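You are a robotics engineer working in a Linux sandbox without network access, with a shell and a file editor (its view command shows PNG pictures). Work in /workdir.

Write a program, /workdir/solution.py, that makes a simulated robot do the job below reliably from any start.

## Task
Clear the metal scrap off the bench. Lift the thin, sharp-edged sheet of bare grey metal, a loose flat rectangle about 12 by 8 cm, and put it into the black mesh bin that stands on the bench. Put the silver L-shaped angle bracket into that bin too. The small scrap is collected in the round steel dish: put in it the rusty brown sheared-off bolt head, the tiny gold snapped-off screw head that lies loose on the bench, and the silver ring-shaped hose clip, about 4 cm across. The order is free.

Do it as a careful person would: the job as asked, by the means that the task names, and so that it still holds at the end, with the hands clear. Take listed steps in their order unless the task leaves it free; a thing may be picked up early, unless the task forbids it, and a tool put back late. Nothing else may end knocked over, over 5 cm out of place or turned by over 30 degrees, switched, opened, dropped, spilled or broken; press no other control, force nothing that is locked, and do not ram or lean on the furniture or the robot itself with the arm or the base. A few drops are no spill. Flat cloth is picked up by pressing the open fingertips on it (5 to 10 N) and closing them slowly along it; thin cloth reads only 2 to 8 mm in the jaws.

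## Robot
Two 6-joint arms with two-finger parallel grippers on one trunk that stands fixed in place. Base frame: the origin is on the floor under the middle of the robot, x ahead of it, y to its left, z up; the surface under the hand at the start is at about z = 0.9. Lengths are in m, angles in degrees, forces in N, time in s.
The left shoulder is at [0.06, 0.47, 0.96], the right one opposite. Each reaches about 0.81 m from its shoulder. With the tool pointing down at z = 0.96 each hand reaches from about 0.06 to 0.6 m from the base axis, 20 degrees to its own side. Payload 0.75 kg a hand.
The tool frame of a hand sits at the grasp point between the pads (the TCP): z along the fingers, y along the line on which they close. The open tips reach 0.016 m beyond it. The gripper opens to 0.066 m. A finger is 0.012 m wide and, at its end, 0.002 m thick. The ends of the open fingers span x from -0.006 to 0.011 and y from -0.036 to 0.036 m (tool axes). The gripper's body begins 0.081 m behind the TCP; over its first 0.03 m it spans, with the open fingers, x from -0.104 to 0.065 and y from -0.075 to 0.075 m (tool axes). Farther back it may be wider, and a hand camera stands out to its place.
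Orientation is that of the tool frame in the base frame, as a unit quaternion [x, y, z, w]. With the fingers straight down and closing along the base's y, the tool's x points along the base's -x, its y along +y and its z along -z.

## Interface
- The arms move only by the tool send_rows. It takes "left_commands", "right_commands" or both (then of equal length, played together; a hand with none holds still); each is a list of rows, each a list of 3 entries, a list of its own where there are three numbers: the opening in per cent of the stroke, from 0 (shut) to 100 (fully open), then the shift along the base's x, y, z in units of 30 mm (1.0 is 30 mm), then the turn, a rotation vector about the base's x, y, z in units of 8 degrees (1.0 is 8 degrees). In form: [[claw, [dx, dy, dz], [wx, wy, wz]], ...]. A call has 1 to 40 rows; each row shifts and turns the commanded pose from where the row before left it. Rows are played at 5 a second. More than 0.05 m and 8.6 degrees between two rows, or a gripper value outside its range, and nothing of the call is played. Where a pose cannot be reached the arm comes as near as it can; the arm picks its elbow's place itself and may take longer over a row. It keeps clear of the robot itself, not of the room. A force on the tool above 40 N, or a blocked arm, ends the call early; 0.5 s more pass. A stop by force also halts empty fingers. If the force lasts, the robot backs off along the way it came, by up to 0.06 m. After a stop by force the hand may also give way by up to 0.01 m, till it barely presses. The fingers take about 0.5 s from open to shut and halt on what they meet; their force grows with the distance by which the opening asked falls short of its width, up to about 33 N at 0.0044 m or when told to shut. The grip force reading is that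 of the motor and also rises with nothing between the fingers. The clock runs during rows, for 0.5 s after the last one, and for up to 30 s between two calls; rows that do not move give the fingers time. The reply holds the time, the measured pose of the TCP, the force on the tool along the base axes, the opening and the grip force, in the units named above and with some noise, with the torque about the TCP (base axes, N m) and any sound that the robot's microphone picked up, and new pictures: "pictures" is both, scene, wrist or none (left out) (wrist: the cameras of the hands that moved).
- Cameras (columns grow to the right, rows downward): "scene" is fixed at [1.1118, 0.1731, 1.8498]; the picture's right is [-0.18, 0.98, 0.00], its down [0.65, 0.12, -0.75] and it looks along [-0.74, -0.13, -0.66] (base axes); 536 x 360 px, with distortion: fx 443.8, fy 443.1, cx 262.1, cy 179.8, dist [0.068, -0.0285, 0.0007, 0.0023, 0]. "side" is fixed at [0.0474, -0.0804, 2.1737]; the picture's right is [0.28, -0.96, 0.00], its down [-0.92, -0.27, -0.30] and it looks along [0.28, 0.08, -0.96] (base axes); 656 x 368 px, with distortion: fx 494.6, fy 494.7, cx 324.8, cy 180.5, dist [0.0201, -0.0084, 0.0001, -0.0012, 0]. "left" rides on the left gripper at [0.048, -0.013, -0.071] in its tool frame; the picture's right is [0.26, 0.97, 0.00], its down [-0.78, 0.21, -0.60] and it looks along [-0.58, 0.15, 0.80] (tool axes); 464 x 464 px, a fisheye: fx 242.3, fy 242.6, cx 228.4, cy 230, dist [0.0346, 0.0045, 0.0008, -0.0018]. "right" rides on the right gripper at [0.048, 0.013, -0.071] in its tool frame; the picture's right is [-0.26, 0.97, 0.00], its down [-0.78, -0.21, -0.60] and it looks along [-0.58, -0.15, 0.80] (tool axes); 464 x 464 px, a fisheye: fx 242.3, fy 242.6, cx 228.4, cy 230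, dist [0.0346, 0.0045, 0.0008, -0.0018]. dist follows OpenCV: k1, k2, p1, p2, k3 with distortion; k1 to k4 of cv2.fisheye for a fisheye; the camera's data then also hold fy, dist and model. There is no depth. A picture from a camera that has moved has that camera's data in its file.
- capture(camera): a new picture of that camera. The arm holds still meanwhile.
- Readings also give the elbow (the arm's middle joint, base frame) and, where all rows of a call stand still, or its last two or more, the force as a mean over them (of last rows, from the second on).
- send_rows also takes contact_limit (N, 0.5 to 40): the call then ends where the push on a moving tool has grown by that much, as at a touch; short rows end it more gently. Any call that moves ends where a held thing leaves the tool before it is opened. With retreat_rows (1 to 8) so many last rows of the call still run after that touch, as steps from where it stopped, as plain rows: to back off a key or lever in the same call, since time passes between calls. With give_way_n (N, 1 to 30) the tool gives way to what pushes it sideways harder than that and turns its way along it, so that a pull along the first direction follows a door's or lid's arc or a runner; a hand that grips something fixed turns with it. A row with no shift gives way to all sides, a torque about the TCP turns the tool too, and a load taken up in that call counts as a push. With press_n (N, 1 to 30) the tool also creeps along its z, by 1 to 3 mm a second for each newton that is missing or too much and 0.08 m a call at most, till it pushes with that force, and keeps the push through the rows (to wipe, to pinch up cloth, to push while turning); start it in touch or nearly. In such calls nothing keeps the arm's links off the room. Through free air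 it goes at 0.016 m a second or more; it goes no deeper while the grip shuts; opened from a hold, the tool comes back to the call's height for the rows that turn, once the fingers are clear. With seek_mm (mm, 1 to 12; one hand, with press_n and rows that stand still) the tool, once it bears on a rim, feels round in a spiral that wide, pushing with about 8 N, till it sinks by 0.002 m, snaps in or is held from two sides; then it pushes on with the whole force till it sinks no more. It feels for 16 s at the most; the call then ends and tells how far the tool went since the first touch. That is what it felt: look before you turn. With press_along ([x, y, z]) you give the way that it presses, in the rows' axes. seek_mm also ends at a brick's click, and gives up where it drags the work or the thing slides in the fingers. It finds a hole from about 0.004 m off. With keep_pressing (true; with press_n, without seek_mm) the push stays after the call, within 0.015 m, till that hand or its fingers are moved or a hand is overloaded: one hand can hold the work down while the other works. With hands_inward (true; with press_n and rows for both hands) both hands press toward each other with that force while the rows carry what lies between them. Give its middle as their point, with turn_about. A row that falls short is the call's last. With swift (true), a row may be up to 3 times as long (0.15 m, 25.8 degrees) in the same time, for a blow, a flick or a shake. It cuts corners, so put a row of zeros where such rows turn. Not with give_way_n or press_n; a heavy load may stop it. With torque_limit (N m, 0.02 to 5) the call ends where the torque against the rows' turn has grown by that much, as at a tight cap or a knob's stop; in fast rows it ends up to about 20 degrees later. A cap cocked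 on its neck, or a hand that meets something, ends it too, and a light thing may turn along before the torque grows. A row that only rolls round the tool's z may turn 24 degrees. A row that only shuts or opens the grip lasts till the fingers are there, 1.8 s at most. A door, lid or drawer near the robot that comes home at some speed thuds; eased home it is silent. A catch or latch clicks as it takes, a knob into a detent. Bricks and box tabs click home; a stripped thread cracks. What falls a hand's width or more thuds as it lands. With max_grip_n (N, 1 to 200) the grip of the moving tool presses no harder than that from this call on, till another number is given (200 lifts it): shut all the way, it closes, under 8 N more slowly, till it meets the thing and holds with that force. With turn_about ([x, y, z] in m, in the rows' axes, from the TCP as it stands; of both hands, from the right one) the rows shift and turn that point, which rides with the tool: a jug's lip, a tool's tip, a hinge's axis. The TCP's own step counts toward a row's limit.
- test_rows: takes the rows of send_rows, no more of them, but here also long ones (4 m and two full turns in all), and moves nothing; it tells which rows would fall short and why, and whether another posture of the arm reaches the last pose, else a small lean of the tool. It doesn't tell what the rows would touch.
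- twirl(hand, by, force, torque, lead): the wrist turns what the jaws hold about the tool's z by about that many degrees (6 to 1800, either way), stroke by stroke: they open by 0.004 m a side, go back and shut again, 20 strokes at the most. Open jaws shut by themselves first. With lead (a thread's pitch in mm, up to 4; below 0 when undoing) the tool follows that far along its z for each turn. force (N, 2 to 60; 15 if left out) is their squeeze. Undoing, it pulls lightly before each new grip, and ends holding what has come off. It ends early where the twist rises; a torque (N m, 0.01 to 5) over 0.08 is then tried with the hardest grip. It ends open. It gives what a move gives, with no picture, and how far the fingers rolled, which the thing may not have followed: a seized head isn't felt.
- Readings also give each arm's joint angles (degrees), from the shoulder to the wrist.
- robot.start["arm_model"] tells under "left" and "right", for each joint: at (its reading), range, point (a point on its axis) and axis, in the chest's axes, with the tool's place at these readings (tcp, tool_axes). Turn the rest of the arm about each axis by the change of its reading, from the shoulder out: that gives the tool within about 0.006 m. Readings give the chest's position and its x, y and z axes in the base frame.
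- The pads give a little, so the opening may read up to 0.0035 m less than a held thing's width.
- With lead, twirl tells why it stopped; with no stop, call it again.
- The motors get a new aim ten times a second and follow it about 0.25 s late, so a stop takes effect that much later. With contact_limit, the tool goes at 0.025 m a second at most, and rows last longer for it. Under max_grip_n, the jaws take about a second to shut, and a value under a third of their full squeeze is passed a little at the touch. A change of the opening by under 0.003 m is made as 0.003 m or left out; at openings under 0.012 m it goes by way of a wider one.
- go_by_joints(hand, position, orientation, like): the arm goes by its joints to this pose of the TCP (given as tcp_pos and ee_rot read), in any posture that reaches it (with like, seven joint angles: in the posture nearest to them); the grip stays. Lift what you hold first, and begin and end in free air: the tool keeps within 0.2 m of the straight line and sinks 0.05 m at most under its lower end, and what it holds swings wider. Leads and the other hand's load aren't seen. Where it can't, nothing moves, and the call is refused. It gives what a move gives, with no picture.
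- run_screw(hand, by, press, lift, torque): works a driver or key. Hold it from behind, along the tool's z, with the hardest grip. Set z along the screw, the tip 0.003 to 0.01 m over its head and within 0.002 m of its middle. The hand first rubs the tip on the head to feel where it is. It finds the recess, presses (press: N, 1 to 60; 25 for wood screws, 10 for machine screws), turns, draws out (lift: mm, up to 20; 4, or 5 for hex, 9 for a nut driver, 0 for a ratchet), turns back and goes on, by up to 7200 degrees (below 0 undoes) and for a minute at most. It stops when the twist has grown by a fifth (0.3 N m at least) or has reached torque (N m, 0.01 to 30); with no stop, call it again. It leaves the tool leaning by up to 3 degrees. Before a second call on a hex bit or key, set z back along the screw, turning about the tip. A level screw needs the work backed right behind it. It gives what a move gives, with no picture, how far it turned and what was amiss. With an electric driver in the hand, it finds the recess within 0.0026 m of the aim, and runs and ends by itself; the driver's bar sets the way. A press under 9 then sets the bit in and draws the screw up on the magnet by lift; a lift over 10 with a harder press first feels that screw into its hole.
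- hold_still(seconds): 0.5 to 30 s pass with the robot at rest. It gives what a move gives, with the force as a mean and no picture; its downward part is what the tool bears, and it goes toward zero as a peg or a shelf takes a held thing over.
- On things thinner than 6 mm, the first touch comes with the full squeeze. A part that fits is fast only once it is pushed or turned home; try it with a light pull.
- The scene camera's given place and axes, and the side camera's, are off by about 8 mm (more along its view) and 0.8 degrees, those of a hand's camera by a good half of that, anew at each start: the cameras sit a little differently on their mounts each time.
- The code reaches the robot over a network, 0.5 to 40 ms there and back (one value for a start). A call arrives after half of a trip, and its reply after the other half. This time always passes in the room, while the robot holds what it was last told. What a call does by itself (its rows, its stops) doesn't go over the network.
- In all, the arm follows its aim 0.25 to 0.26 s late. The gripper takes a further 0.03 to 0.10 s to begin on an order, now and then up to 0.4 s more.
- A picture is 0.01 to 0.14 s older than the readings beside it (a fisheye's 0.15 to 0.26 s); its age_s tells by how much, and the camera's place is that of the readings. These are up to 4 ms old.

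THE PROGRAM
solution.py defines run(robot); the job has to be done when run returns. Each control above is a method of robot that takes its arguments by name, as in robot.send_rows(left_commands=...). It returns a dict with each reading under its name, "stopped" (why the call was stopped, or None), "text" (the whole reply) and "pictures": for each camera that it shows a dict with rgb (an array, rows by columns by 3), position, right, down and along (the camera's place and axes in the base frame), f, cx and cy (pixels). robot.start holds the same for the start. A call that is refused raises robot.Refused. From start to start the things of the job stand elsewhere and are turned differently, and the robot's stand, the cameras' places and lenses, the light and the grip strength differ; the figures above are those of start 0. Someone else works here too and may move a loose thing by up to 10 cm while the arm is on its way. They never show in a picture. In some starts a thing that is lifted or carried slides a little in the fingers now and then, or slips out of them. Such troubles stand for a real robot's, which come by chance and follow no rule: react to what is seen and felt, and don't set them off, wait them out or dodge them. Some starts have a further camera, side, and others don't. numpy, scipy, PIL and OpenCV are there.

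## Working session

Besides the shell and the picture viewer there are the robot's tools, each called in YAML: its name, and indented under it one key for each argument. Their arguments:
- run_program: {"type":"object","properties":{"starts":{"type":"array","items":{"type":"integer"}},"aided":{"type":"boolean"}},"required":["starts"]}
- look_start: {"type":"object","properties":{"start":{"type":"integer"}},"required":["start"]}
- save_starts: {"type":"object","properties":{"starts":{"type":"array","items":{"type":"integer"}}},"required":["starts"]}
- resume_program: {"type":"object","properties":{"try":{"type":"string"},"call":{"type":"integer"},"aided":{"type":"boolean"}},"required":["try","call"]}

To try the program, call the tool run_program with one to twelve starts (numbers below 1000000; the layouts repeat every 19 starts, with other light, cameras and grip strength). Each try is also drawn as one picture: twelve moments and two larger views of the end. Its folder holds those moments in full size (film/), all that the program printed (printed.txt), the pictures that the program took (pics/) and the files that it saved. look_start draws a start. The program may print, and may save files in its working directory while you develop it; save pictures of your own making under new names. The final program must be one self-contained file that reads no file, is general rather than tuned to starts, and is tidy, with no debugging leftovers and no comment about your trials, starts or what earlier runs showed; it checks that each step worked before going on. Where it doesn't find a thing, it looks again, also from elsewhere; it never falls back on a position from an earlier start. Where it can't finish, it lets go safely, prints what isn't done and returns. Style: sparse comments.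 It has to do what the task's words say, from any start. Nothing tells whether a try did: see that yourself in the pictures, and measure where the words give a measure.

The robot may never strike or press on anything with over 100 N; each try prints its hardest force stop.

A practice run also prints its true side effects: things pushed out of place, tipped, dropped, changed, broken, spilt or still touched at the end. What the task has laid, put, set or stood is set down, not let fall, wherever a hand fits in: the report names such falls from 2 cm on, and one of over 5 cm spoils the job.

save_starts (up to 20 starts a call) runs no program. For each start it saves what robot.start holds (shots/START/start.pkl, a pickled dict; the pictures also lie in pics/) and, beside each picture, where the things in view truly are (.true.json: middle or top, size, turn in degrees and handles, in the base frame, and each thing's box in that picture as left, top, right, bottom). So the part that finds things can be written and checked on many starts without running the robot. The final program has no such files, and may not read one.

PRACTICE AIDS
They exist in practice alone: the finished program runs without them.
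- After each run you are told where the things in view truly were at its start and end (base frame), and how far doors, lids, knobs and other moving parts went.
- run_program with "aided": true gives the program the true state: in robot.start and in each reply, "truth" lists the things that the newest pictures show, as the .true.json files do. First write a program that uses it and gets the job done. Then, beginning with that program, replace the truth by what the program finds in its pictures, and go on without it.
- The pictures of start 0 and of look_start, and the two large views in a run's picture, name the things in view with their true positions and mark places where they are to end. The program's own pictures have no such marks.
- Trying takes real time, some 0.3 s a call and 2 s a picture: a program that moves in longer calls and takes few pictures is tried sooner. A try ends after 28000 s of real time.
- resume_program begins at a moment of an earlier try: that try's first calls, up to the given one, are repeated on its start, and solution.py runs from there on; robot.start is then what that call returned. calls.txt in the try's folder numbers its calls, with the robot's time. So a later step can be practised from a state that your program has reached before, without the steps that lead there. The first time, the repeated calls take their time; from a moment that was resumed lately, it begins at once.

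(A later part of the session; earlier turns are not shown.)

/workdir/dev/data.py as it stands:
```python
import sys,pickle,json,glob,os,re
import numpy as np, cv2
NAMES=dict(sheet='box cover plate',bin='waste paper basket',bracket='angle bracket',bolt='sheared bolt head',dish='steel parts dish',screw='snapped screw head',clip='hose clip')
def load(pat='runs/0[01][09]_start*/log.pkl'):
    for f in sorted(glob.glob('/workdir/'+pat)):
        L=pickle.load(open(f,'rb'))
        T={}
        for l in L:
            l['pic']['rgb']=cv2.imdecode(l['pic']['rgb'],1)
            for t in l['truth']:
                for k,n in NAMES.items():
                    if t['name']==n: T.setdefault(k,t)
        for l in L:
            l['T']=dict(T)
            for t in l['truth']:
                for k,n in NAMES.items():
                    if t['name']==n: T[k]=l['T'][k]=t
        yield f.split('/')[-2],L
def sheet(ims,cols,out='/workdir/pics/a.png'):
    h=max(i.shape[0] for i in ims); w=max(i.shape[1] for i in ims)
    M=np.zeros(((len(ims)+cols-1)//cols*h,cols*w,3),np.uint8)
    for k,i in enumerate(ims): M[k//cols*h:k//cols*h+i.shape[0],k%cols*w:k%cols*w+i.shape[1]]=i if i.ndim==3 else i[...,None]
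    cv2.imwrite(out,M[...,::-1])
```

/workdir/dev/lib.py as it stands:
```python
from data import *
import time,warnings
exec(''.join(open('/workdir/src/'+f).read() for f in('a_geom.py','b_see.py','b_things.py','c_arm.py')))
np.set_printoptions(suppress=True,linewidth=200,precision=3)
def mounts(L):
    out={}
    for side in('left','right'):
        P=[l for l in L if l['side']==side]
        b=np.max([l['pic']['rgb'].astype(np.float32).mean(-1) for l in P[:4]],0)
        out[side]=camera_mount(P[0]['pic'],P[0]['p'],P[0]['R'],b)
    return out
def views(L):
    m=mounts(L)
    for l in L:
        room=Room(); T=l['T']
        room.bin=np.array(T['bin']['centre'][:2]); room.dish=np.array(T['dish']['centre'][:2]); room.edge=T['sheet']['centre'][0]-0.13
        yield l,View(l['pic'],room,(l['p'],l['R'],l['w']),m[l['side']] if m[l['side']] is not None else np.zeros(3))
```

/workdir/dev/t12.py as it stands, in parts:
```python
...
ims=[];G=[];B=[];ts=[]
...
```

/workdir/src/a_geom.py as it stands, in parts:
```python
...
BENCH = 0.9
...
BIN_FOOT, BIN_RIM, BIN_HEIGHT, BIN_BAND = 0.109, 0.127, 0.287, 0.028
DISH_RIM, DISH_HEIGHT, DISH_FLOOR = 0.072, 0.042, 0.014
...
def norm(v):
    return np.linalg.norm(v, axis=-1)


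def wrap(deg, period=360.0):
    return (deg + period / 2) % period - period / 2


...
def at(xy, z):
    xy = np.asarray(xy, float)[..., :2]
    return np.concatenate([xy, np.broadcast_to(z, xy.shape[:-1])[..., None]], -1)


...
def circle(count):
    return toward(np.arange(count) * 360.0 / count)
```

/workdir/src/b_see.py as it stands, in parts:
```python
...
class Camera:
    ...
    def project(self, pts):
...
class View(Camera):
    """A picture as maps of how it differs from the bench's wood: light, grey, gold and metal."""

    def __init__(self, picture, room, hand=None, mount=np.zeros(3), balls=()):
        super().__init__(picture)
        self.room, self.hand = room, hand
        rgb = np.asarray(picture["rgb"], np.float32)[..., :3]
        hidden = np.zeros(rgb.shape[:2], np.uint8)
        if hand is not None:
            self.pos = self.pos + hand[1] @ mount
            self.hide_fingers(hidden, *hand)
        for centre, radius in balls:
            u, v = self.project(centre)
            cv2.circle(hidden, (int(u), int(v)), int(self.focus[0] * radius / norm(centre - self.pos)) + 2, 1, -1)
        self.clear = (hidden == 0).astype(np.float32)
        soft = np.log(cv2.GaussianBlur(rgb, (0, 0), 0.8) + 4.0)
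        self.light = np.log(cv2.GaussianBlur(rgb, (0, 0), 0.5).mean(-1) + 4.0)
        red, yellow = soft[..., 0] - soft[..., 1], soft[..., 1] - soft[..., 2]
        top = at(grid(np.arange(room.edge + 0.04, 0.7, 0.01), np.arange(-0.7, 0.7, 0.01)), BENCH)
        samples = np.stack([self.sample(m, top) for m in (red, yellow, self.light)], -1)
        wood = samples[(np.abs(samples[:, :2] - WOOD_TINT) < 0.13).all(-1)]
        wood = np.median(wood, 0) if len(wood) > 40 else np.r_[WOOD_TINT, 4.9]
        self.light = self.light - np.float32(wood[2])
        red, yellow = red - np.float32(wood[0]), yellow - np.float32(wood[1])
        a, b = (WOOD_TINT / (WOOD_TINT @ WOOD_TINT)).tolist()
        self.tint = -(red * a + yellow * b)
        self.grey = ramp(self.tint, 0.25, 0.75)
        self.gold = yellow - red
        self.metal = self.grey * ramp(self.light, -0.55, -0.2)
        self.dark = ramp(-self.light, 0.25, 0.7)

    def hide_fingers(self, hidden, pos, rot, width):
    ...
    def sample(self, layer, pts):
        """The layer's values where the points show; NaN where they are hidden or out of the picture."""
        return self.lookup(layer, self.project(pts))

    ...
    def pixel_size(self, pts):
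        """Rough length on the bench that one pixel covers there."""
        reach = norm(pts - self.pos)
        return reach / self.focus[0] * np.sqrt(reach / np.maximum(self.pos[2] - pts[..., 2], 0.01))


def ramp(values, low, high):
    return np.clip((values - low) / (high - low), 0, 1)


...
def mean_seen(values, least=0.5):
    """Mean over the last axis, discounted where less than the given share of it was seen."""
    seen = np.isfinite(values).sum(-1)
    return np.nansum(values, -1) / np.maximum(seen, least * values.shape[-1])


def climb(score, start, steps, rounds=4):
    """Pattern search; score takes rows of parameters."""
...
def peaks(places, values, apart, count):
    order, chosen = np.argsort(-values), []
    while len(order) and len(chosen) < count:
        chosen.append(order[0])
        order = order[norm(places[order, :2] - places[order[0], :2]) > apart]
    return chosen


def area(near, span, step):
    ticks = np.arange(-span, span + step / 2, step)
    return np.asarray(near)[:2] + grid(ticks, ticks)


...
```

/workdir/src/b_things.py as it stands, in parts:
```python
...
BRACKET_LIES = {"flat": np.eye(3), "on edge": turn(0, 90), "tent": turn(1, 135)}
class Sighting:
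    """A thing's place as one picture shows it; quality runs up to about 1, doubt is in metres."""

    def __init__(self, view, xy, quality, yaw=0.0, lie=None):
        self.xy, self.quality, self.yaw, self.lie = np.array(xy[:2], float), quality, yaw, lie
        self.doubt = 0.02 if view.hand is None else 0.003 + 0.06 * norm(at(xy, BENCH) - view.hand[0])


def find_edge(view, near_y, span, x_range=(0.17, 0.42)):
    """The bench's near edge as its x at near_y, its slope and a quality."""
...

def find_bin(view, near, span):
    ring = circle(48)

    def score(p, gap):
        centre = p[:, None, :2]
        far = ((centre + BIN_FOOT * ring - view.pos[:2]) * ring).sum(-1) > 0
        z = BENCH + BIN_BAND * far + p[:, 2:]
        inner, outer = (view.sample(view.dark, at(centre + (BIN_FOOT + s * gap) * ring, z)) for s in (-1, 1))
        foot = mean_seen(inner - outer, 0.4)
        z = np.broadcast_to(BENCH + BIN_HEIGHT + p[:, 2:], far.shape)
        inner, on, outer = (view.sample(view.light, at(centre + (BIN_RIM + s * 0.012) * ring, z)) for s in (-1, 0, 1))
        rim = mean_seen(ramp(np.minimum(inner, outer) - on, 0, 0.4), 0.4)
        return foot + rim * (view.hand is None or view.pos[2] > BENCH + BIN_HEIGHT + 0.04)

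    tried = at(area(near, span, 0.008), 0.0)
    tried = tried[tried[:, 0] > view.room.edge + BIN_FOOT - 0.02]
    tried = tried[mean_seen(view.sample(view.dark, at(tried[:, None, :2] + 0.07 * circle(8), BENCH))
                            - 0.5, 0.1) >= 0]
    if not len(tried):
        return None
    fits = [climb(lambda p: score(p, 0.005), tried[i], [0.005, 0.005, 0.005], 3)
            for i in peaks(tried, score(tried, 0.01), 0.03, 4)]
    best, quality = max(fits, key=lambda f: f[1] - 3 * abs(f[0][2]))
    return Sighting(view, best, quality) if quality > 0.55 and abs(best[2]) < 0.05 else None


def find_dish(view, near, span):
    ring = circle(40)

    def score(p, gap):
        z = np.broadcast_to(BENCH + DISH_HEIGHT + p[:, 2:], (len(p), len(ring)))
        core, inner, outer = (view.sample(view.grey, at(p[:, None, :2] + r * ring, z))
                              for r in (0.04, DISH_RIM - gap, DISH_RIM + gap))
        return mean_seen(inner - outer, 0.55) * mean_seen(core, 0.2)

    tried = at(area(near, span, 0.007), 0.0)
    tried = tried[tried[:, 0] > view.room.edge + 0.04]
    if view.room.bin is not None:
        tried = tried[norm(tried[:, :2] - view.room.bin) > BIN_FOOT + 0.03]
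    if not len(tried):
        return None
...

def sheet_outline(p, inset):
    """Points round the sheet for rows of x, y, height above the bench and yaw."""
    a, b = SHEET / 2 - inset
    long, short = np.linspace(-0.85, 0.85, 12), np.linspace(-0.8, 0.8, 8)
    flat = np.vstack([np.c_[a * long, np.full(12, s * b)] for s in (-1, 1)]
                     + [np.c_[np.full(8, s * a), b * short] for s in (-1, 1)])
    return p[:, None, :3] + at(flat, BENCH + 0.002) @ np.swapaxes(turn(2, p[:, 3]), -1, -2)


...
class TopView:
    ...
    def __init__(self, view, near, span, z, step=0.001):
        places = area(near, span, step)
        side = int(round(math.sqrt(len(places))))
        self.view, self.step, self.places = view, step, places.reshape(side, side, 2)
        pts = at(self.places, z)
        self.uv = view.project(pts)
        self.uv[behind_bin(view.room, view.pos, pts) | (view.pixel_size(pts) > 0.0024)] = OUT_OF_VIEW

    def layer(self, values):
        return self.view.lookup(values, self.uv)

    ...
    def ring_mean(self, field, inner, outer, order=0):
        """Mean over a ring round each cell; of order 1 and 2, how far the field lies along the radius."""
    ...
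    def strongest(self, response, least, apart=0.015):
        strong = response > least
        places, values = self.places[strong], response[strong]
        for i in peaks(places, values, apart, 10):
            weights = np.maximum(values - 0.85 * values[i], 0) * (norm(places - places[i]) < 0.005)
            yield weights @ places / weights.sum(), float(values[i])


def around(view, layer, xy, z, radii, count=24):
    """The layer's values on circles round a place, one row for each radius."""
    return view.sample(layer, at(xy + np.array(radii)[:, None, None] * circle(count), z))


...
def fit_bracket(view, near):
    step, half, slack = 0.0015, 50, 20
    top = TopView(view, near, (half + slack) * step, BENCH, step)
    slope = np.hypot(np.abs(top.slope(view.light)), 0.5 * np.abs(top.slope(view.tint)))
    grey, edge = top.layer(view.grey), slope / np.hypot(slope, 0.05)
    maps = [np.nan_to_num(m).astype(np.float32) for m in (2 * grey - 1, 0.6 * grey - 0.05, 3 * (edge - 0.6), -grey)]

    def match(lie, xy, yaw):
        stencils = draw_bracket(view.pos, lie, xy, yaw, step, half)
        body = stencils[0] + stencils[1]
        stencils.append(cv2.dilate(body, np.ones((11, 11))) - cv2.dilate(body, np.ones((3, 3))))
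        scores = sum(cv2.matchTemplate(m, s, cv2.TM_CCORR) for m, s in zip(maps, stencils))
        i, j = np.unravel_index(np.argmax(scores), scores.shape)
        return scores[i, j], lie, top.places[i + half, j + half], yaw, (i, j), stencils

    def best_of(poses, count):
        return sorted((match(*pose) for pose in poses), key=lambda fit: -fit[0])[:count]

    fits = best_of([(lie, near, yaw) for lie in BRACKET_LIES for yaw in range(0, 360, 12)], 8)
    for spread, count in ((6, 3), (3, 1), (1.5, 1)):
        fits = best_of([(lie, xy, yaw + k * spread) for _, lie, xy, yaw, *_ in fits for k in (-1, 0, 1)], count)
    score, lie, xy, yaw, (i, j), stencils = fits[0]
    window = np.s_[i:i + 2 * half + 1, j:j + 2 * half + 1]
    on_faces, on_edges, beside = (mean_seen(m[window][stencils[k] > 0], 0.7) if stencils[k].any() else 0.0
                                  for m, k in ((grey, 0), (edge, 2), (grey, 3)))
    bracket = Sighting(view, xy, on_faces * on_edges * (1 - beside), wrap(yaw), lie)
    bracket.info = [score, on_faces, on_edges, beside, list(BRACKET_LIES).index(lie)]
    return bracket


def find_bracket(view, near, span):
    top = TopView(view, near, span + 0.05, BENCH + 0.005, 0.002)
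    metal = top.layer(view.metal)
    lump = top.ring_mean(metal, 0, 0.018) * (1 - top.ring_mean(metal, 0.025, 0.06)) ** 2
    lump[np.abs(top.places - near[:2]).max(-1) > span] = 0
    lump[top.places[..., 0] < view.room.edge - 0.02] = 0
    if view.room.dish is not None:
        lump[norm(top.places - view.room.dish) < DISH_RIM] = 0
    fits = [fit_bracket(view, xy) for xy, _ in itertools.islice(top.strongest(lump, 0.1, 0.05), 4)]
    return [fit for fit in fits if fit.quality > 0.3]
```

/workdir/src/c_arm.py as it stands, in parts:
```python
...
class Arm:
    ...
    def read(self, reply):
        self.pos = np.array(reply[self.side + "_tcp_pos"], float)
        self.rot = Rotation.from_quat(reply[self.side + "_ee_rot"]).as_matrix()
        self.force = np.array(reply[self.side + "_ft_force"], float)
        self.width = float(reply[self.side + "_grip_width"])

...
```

View /workdir/pics/a.png

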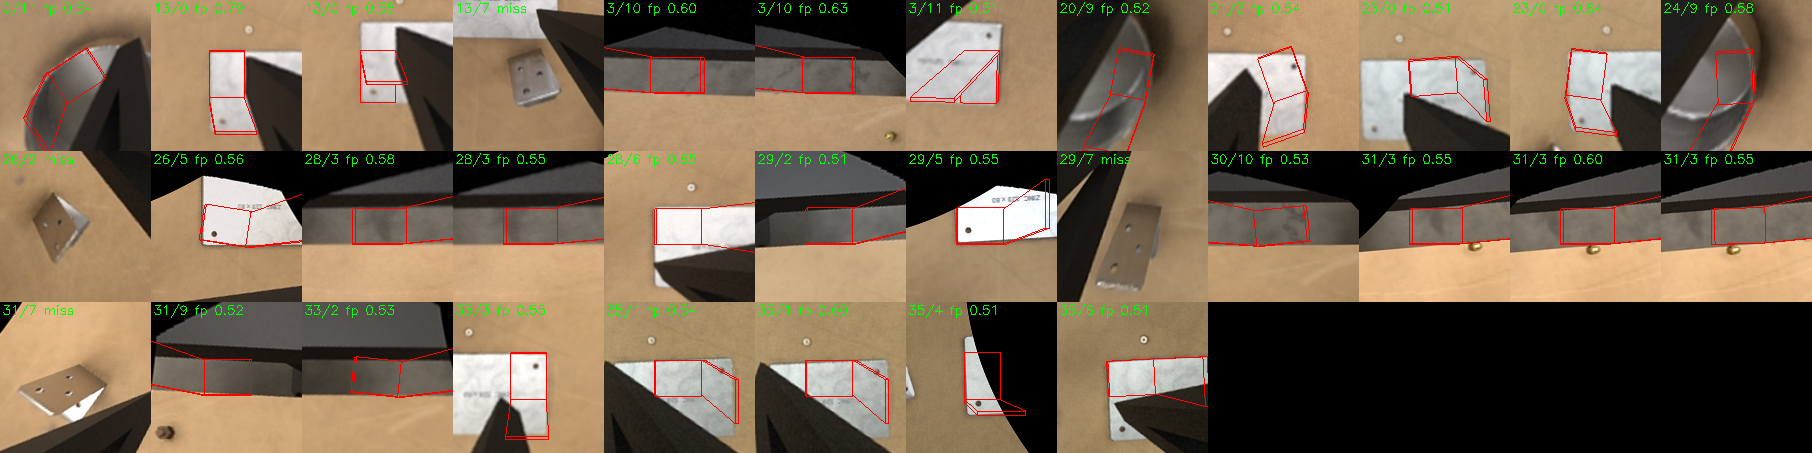

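```bash
cd /workdir && python - <<'E'
s=open('src/b_things.py').read()
s=s.replace("step, half, slack = 0.0015, 50, 20","step, half, slack = 0.002, 38, 15")
s=s.replace("np.ones((11, 11))","np.ones((9, 9))").replace("np.hypot(slope, 0.05)","np.hypot(slope, 0.06)")
s=s.replace('''    on_faces, on_edges, beside = (mean_seen(m[window][stencils[k] > 0], 0.7) if stencils[k].any() else 0.0
                                  for m, k in ((grey, 0), (edge, 2), (grey, 3)))
    bracket = Sighting(view, xy, on_faces * on_edges * (1 - beside), wrap(yaw), lie)
    bracket.info = [score, on_faces, on_edges, beside, list(BRACKET_LIES).index(lie)]
''','''    on_faces, on_edges, wood_round = (mean_seen(m[window][stencils[k] > 0], 0.8) if stencils[k].any() else 0.0
                                      for m, k in ((grey, 0), (edge, 2), (1 - grey, 3)))
    bracket = Sighting(view, xy, math.sqrt(on_faces) * on_edges * wood_round ** 2, wrap(yaw), lie)
    bracket.info = [score, on_faces, on_edges, wood_round, list(BRACKET_LIES).index(lie)]
''')
s=s.replace('''    lump = top.ring_mean(metal, 0, 0.018) * (1 - top.ring_mean(metal, 0.025, 0.06)) ** 2
    lump[np.abs(top.places - near[:2]).max(-1) > span] = 0
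    lump[top.places[..., 0] < view.room.edge - 0.02] = 0
    if view.room.dish is not None:
        lump[norm(top.places - view.room.dish) < DISH_RIM] = 0
    fits = [fit_bracket(view, xy) for xy, _ in itertools.islice(top.strongest(lump, 0.1, 0.05), 4)]
    return [fit for fit in fits if fit.quality > 0.3]
''','''    lump = top.ring_mean(metal, 0, 0.018) * top.ring_mean(1 - top.layer(view.grey), 0.025, 0.06) ** 2
    lump[np.abs(top.places - near[:2]).max(-1) > span] = 0
    lump[top.places[..., 0] < view.room.edge] = 0
    fits = [fit_bracket(view, xy) for xy, _ in itertools.islice(top.strongest(lump, 0.08, 0.05), 3)]
    return [fit for fit in fits if fit.quality > 0.42]
''')
open('src/b_things.py','w').write(s)
E
cd dev; python t12.py; cp ../pics/a.png ../pics/b.png; cat > t13.py <<'E'
from lib import *
import collections
rng=np.random.default_rng(0)
R=collections.defaultdict(list); ims=[]
for name,L in load():
    for i,(l,v) in enumerate(views(L)):
        for k,f in(('bin',find_bin),('dish',find_dish),('sheet',find_sheet)):
            c=np.array(l['T'][k]['centre'][:2]); d=norm(c-l['p'][:2])
            if d>0.4: continue
            rad=dict(bin=0.11,dish=0.07,sheet=0.05)[k]
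            vis=np.isfinite(around(v,v.light,c,0.93 if k!='sheet' else 0.9,(rad,))).mean()
            t0=time.time(); s=f(v,c+rng.normal(0,0.03,2),0.14); dt=time.time()-t0
            R[k].append([d,vis,s is not None,np.nan if s is None else s.quality,np.nan if s is None else norm(s.xy-c)*1e3,np.nan if s is None else norm(s.xy-c)/s.doubt,dt])
            if (s is None and vis>0.6 and d<0.3) or (s is not None and norm(s.xy-c)>2.5*s.doubt and norm(s.xy-c)>0.025):
                im=l['pic']['rgb'].copy()
                for xy,col in((c,(0,255,0)),)+(((s.xy,(255,0,0)),) if s else ()):
                    for u in v.project(at(xy+rad*circle(40),0.9 if k!='dish' else .942)): cv2.circle(im,(int(u[0]),int(u[1])),2,col,-1)
                im=cv2.resize(im,None,fx=.5,fy=.5,interpolation=cv2.INTER_AREA); cv2.putText(im,f'{name[9:]}/{i} {k} '+('q%.2f'%s.quality if s else 'miss'),(2,12),0,0.42,(0,255,0),1); ims.append(im)
        e=find_edge(v,l['p'][1],0.15,(v.room.edge-0.06,v.room.edge+0.06)); R['edge'].append([(e[0]-v.room.edge)*1e3,np.degrees(e[1]),e[2]])
for k,a in R.items():
    a=np.array(a,float); print(k,len(a),a[:,2].mean()); print(np.nanpercentile(a,[0,5,50,95,100],0))
print(len(ims)); sheet(ims[:40],8)
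E
python t13.py
```

```text
1.0924500823020935 78 0 6
[[  0.588   0.431 176.074   0.437   0.7     0.871   0.     -3.5     0.147   1.   ]
 [  0.598   0.643 310.366   0.766   0.855   0.889   0.     -3.5     0.712   1.   ]
 [  0.665   0.839 545.237   0.878   0.903   1.      0.      0.      4.195   1.   ]
 [  0.865   0.899 797.004   0.92    0.944   1.      0.      5.35   13.142   1.   ]
 [  0.947   0.917 946.376   0.937   0.967   1.      0.      6.5    25.063   1.   ]]
[[   0.913    0.466  124.291    0.499    0.764    0.802    0.     -11.5      1.162    0.   ]
 [   1.018    0.624  226.337    0.661    0.816    0.916    0.      -6.25     1.518    0.   ]
 [   1.467    0.797  432.081    0.85     0.882    1.       0.       0.       9.367    0.   ]
 [   1.847    0.88  1006.946    0.942    0.921    1.       0.       5.5     32.435    0.   ]
 [   2.11     0.899 1033.767    0.959    0.927    1.       0.       6.5     45.051    0.   ]]
bin 203 0.39901477832512317
[[ 0.201  0.     0.     0.551  2.021  0.09   0.03 ]
 [ 0.241  0.     0.     0.563  2.757  0.124  0.041]
 [ 0.297  0.208  0.     0.67  13.85   0.661  0.071]
 [ 0.38   0.871  1.     0.906 33.021  1.485  0.104]
 [ 0.399  1.     1.     0.963 50.969  2.126  0.188]]
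sheet 173 0.6763005780346821
[[ 0.002  0.     0.     0.721  0.366  0.044  0.001]
 [ 0.01   0.     0.     0.736  1.561  0.158  0.002]
 [ 0.17   0.667  1.     0.984  9.426  0.55   0.098]
 [ 0.375  1.     1.     1.    26.734  1.357  0.151]
 [ 0.397  1.     1.     1.    36.535  2.268  0.171]]
edge 304 0.692311945913771
[[-60.    -13.655   0.   ]
 [-60.    -11.459   0.   ]
 [ -1.025   0.057   0.943]
 [ 56.167   5.229   1.   ]
 [ 64.95   13.904   1.   ]]
dish 176 0.35795454545454547
[[ 0.003  0.     0.     0.644  1.374  0.114  0.021]
 [ 0.011  0.     0.     0.653  1.887  0.151  0.027]
 [ 0.212  0.292  0.     0.817  7.395  0.528  0.043]
 [ 0.362  0.917  1.     0.997 19.514  1.429  0.063]
 [ 0.399  1.     1.     1.    26.46   1.789  0.085]]
8Traceback (most recent call last):
  File "/workdir/dev/t12.py", line 25, in <module>
    print(np.percentile(G[G[:,-1]==1],[0,5,50,95,100],0)); print(np.percentile(G[G[:,-1]==0],[0,5,50,95,100],0)); print(np.percentile(B,[0,5,50,95,100],0))
                                                                                                                        ~~~~~~~~~~~~~^^^^^^^^^^^^^^^^^^^^^
    return _quantile_unchecked(
        a, q, axis, out, overwrite_input, method, keepdims, weights)
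    return _ureduce(a,
                    func=_quantile_ureduce_func,
    ...<5 lines>...
                    overwrite_input=overwrite_input,
                    method=method)
    r = func(a, **kwargs)
    result = _quantile(arr,
                       quantiles=q,
    ...<2 lines>...
                       out=out,
                       weights=wgt)
    slices_having_nans = np.isnan(arr[-1, ...])
                                  ~~~^^^^^^^^^
IndexError: index -1 is out of bounds for axis 0 with size 0
```

View /workdir/pics/a.png

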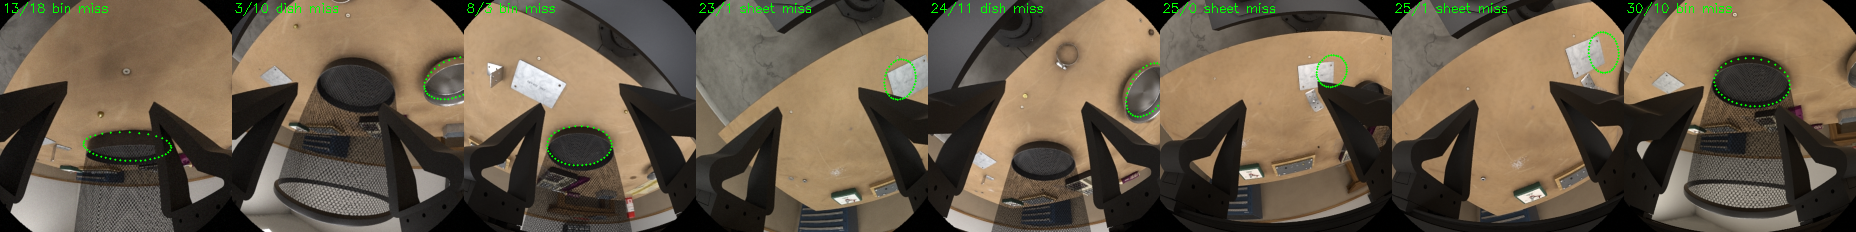

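```bash
cd /workdir/dev && cat > v4.py <<'E'
from lib import *
ims=[]
for s in range(19):
    d=pickle.load(open(f'/workdir/shots/{s}/start.pkl','rb'))
    T={}
    for f in glob.glob(f'/workdir/shots/{s}/pics/*.true.json'):
        for t in json.load(open(f))['things']: T[t['name']]=t
    for cam in('side','scene'):
        if cam=='scene' and s>4: continue
        p=d['pictures'][cam]; u=Camera(p).project(at(np.array(T[NAMES['bin']]['centre']),1.05))
        ims.append(cv2.resize(cv2.getRectSubPix(np.ascontiguousarray(p['rgb']),(200,200),tuple(map(float,u))),None,fx=1.15,fy=1.15))
sheet(ims,8)
E
python v4.py
```

```text
(no output)
```

View /workdir/pics/a.png

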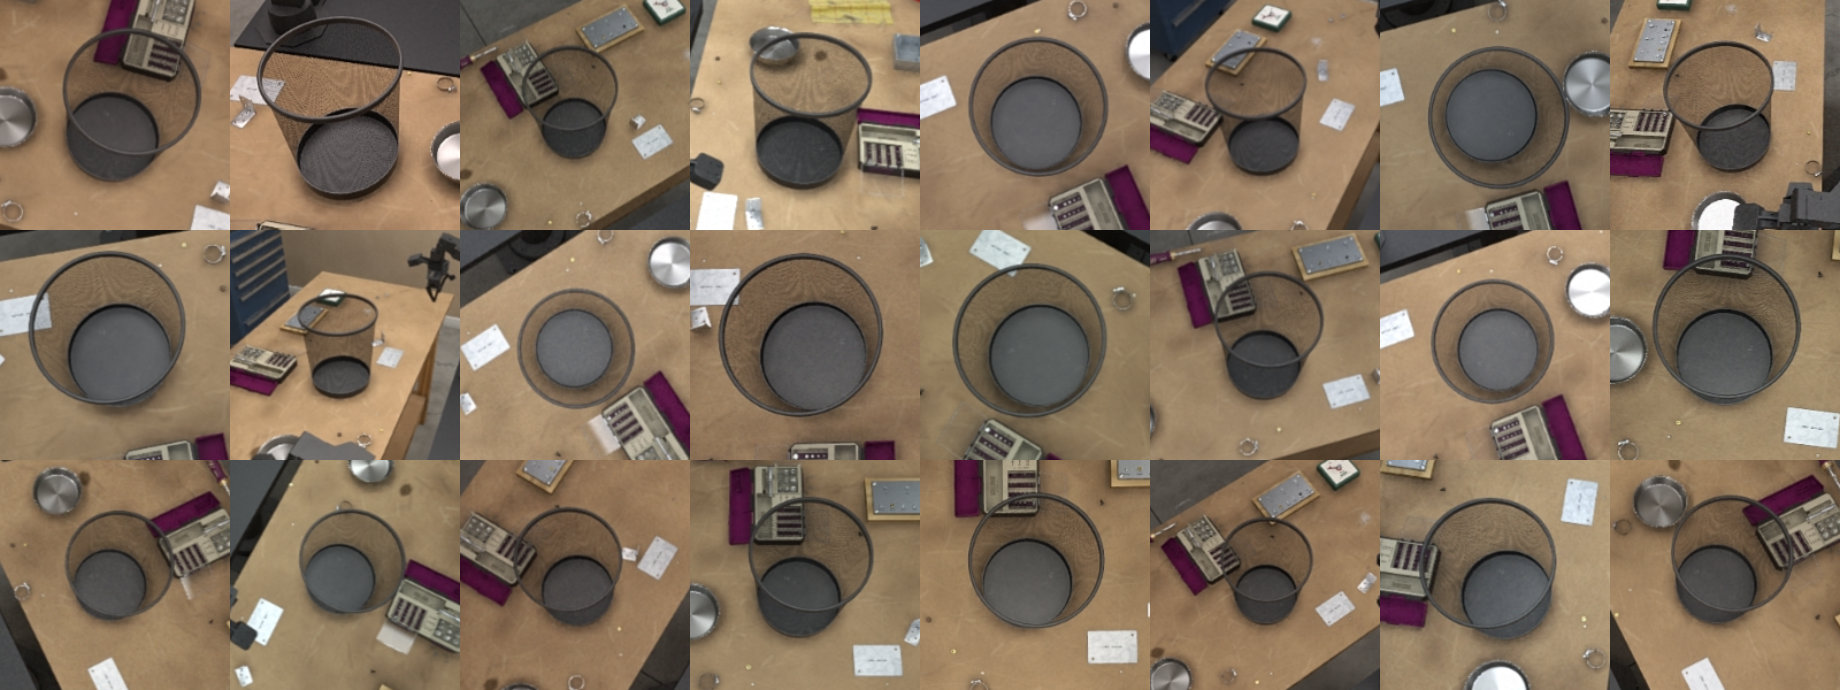

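```bash
cd /workdir && python - <<'E'
s=open('src/b_see.py').read()
s=s.replace("        self.dark = ramp(-self.light, 0.25, 0.7)\n","        self.black = 0.6 * np.clip(self.tint, 0, 1) - self.light\n")
s=s.replace("light, grey, gold and metal.","light, grey, gold, metal and black.")
open('src/b_see.py','w').write(s)
s=open('src/b_things.py').read()
i=s.index('def find_bin'); j=s.index('def sheet_outline')
s=s[:i]+'''def find_bin(view, near, span):
    ring = circle(48)
    from_above = view.pos[2] > BENCH + BIN_HEIGHT + 0.05

    def foot(p, gap):
        centre = p[:, None, :2]
        far = ((centre + BIN_FOOT * ring - view.pos[:2]) * ring).sum(-1) > 0
        z = BENCH + BIN_BAND * far + p[:, 2:]
        inner, outer = (view.sample(view.black, at(centre + (BIN_FOOT + s * gap) * ring, z)) for s in (-1, 1))
        return mean_seen(ramp(inner - outer, 0.05, 0.55), 0.5)

    def rim(p, gap):
        z = np.broadcast_to(BENCH + BIN_HEIGHT + p[:, 2:], (len(p), len(ring)))
        inner, on, outer = (view.sample(view.black, at(p[:, None, :2] + (BIN_RIM + s * gap) * ring, z))
                            for s in (-1, 0, 1))
        return mean_seen(ramp(on - np.maximum(inner, outer), 0, 0.5), 0.35)

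    def score(p, gap):
        if not from_above:
            return foot(p, gap)
        return (foot(p, gap) + rim(p, 0.012)) / 2 if view.hand is None else rim(p, gap + 0.003)

    tried = at(area(near, span, 0.006), 0.0)
    tried = tried[tried[:, 0] > view.room.edge + BIN_FOOT - 0.02]
    tried = tried[mean_seen(view.sample(view.black, at(tried[:, None, :2] + 0.07 * circle(8), BENCH)) - 0.5, 0.1) >= 0]
    if not len(tried):
        return None
    fits = [climb(lambda p: score(p, 0.006), tried[i], [0.004, 0.004, 0.004], 3)
            for i in peaks(tried, score(tried, 0.01), 0.03, 4)]
    best, quality = max(fits, key=lambda f: f[1] - 2 * abs(f[0][2]))
    if quality < 0.55 or abs(best[2]) > 0.05:
        return None
    return Sighting(view, best, quality, z=BENCH + BIN_HEIGHT * from_above)


def find_dish(view, near, span):
    ring = circle(40)

    def score(p, gap):
        z = np.broadcast_to(BENCH + DISH_HEIGHT + p[:, 2:], (len(p), len(ring)))
        core, inner, outer = (view.sample(view.grey, at(p[:, None, :2] + r * ring, z))
                              for r in (0.04, DISH_RIM - gap, DISH_RIM + gap + 0.002))
        return mean_seen(inner - outer, 0.5) * mean_seen(core, 0.2)

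    tried = at(area(near, span, 0.007), 0.0)
    tried = tried[tried[:, 0] > view.room.edge + 0.04]
    if view.room.bin is not None:
        tried = tried[norm(tried[:, :2] - view.room.bin) > BIN_FOOT + 0.03]
    if not len(tried):
        return None
    gap = max(0.003, 1.5 * view.pixel_size(at(near, BENCH)))
    fits = [climb(lambda p: score(p, min(gap, 0.006)), tried[i], [0.004, 0.004, 0.004 * (view.hand is not None)], 3)
            for i in peaks(tried, score(tried, 0.009), 0.03, 3)]
    best, quality = max(fits, key=lambda f: f[1])
    return Sighting(view, best, quality) if quality > 0.6 and abs(best[2]) < 0.03 else None


'''+s[j:]
s=s.replace('''    def __init__(self, view, xy, quality, yaw=0.0, lie=None):''','''    def __init__(self, view, xy, quality, yaw=0.0, lie=None, z=BENCH):''')
s=s.replace("0.003 + 0.06 * norm(at(xy, BENCH) - view.hand[0])","0.003 + 0.06 * norm(at(xy, z) - view.hand[0])")
open('src/b_things.py','w').write(s)
E
cd dev; python t13.py; python t9.py
```

```text
bin 203 0.5172413793103449
[[ 0.201  0.     0.     0.562  1.307  0.066  0.022]
 [ 0.241  0.     0.     0.583  3.767  0.174  0.032]
 [ 0.297  0.208  1.     0.9   16.055  0.706  0.052]
 [ 0.38   0.871  1.     1.    46.55   1.88   0.068]
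 [ 0.399  1.     1.     1.    74.587  3.239  0.078]]
sheet 173 0.6763005780346821
[[ 0.002  0.     0.     0.721  0.366  0.044  0.001]
 [ 0.01   0.     0.     0.736  1.561  0.158  0.002]
 [ 0.17   0.667  1.     0.984  9.426  0.55   0.101]
 [ 0.375  1.     1.     1.    26.734  1.357  0.141]
 [ 0.397  1.     1.     1.    36.535  2.268  0.167]]
edge 304 0.692311945913771
[[-60.    -13.655   0.   ]
 [-60.    -11.459   0.   ]
 [ -1.025   0.057   0.943]
 [ 56.167   5.229   1.   ]
 [ 64.95   13.904   1.   ]]
dish 176 0.42045454545454547
[[  0.003   0.      0.      0.62    0.543   0.04    0.022]
 [  0.011   0.      0.      0.666   1.517   0.164   0.03 ]
 [  0.212   0.292   0.      0.861   7.491   0.488   0.048]
 [  0.362   0.917   1.      0.997  19.332   1.243   0.064]
 [  0.399   1.      1.      1.    180.195  13.094   0.07 ]]
7
0  | scene edge -6 q0.96 bin 19 q0.73 dish 13 q0.96 sheet 15 q0.85 1.0s | side edge +1 q1.00 bin 14 q0.79 dish 13 q0.86 sheet 12 q1.00 0.8s
1  | scene edge -8 q0.95 bin 10 q0.92 dish 8 q0.77 sheet 7 q1.00 0.8s | side edge +16 q0.99 bin 25 q0.80 dish 15 q0.91 sheet 22 q1.00 0.7s
2  | scene edge +9 q1.00 bin 18 q0.92 dish 11 q0.93 sheet 15 q1.00 0.9s | side edge -2 q0.98 bin 4 q0.75 dish 5 q0.93 sheet 7 q1.00 0.8s
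3  | scene edge -12 q0.91 bin 11 q0.92 dish 6 q0.96 sheet 15 q0.99 0.6s | side edge -2 q0.97 bin 4 q0.98 dish 1 q0.83 sheet 3 q1.00 0.7s
4  | scene edge +12 q1.00 bin 27 q0.90 dish -- sheet 24 q1.00 0.8s | side edge -11 q0.97 bin 4 q0.86 dish 5 q0.89 sheet 10 q0.92 0.7s
5  | scene edge -2 q1.00 bin 12 q0.99 dish 3 q0.88 sheet 4 q1.00 0.7s | side edge +5 q0.99 bin 8 q0.93 dish 10 q0.95 sheet 5 q1.00 0.7s
6  | scene edge +13 q1.00 bin 24 q0.86 dish 16 q0.86 sheet 22 q0.92 0.7s | side edge -3 q0.99 bin 7 q0.81 dish 8 q0.87 sheet 5 q0.85 0.8s
7  | scene edge -9 q0.90 bin 23 q0.91 dish 9 q0.78 sheet 20 q1.00 0.7s | side edge +1 q0.97 bin 6 q0.76 dish 6 q0.88 sheet 3 q0.92 0.9s
8  | scene edge -2 q0.94 bin 18 q0.94 dish 5 q0.86 sheet 6 q0.91 0.9s | side edge -1 q1.00 bin 6 q0.80 dish 1 q0.87 sheet 7 q1.00 0.7s
9  | scene edge +24 q1.00 bin 25 q0.79 dish 39 q0.75 sheet 22 q1.00 0.7s | side edge -4 q0.99 bin 3 q0.77 dish 3 q0.91 sheet 1 q1.00 0.7s
10  | scene edge -15 q1.00 bin 6 q0.93 dish 4 q0.82 sheet 17 q1.00 0.8s | side edge +1 q0.98 bin 1 q0.82 dish 3 q0.90 sheet 2 q1.00 0.8s
11  | scene edge +1 q0.91 bin 38 q0.74 dish 18 q0.90 sheet 23 q1.00 0.8s | side edge -2 q0.97 bin 1 q0.74 dish 5 q0.85 sheet 1 q1.00 0.8s
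12  | scene edge +27 q0.97 bin 10 q0.72 dish 23 q0.95 sheet 28 q0.91 0.8s | side edge -8 q1.00 bin 17 q0.74 dish 14 q0.90 sheet 16 q1.00 0.6s
13  | scene edge -3 q1.00 bin 4 q0.84 dish 12 q0.74 sheet 11 q0.99 0.6s | side edge -1 q1.00 bin 7 q0.77 dish 6 q0.91 sheet 8 q1.00 0.7s
14  | scene edge +2 q0.94 bin 5 q0.91 dish 16 q0.91 sheet 26 q1.00 0.9s | side edge -7 q1.00 bin 2 q0.80 dish 5 q0.93 sheet 7 q1.00 0.7s
15  | scene edge +2 q0.95 bin 7 q0.92 dish 21 q0.92 sheet 25 q1.00 0.8s | side edge +1 q1.00 bin 9 q0.77 dish 6 q0.89 sheet 9 q1.00 0.5s
16  | scene edge -16 q1.00 bin 11 q0.79 dish 15 q0.76 sheet -- 0.4s | side edge -14 q1.00 bin 6 q0.78 dish 12 q0.90 sheet 15 q1.00 0.4s
17  | scene edge +5 q0.90 bin 15 q0.94 dish 23 q0.94 sheet 29 q0.95 0.4s | side edge -11 q0.99 bin 12 q0.81 dish 14 q0.97 sheet 14 q1.00 0.4s
18  | scene edge +15 q1.00 bin 28 q0.83 dish 19 q0.78 sheet 17 q1.00 0.4s | side edge +1 q0.98 bin 15 q0.74 dish 12 q0.77 sheet 14 q1.00 0.4s
```

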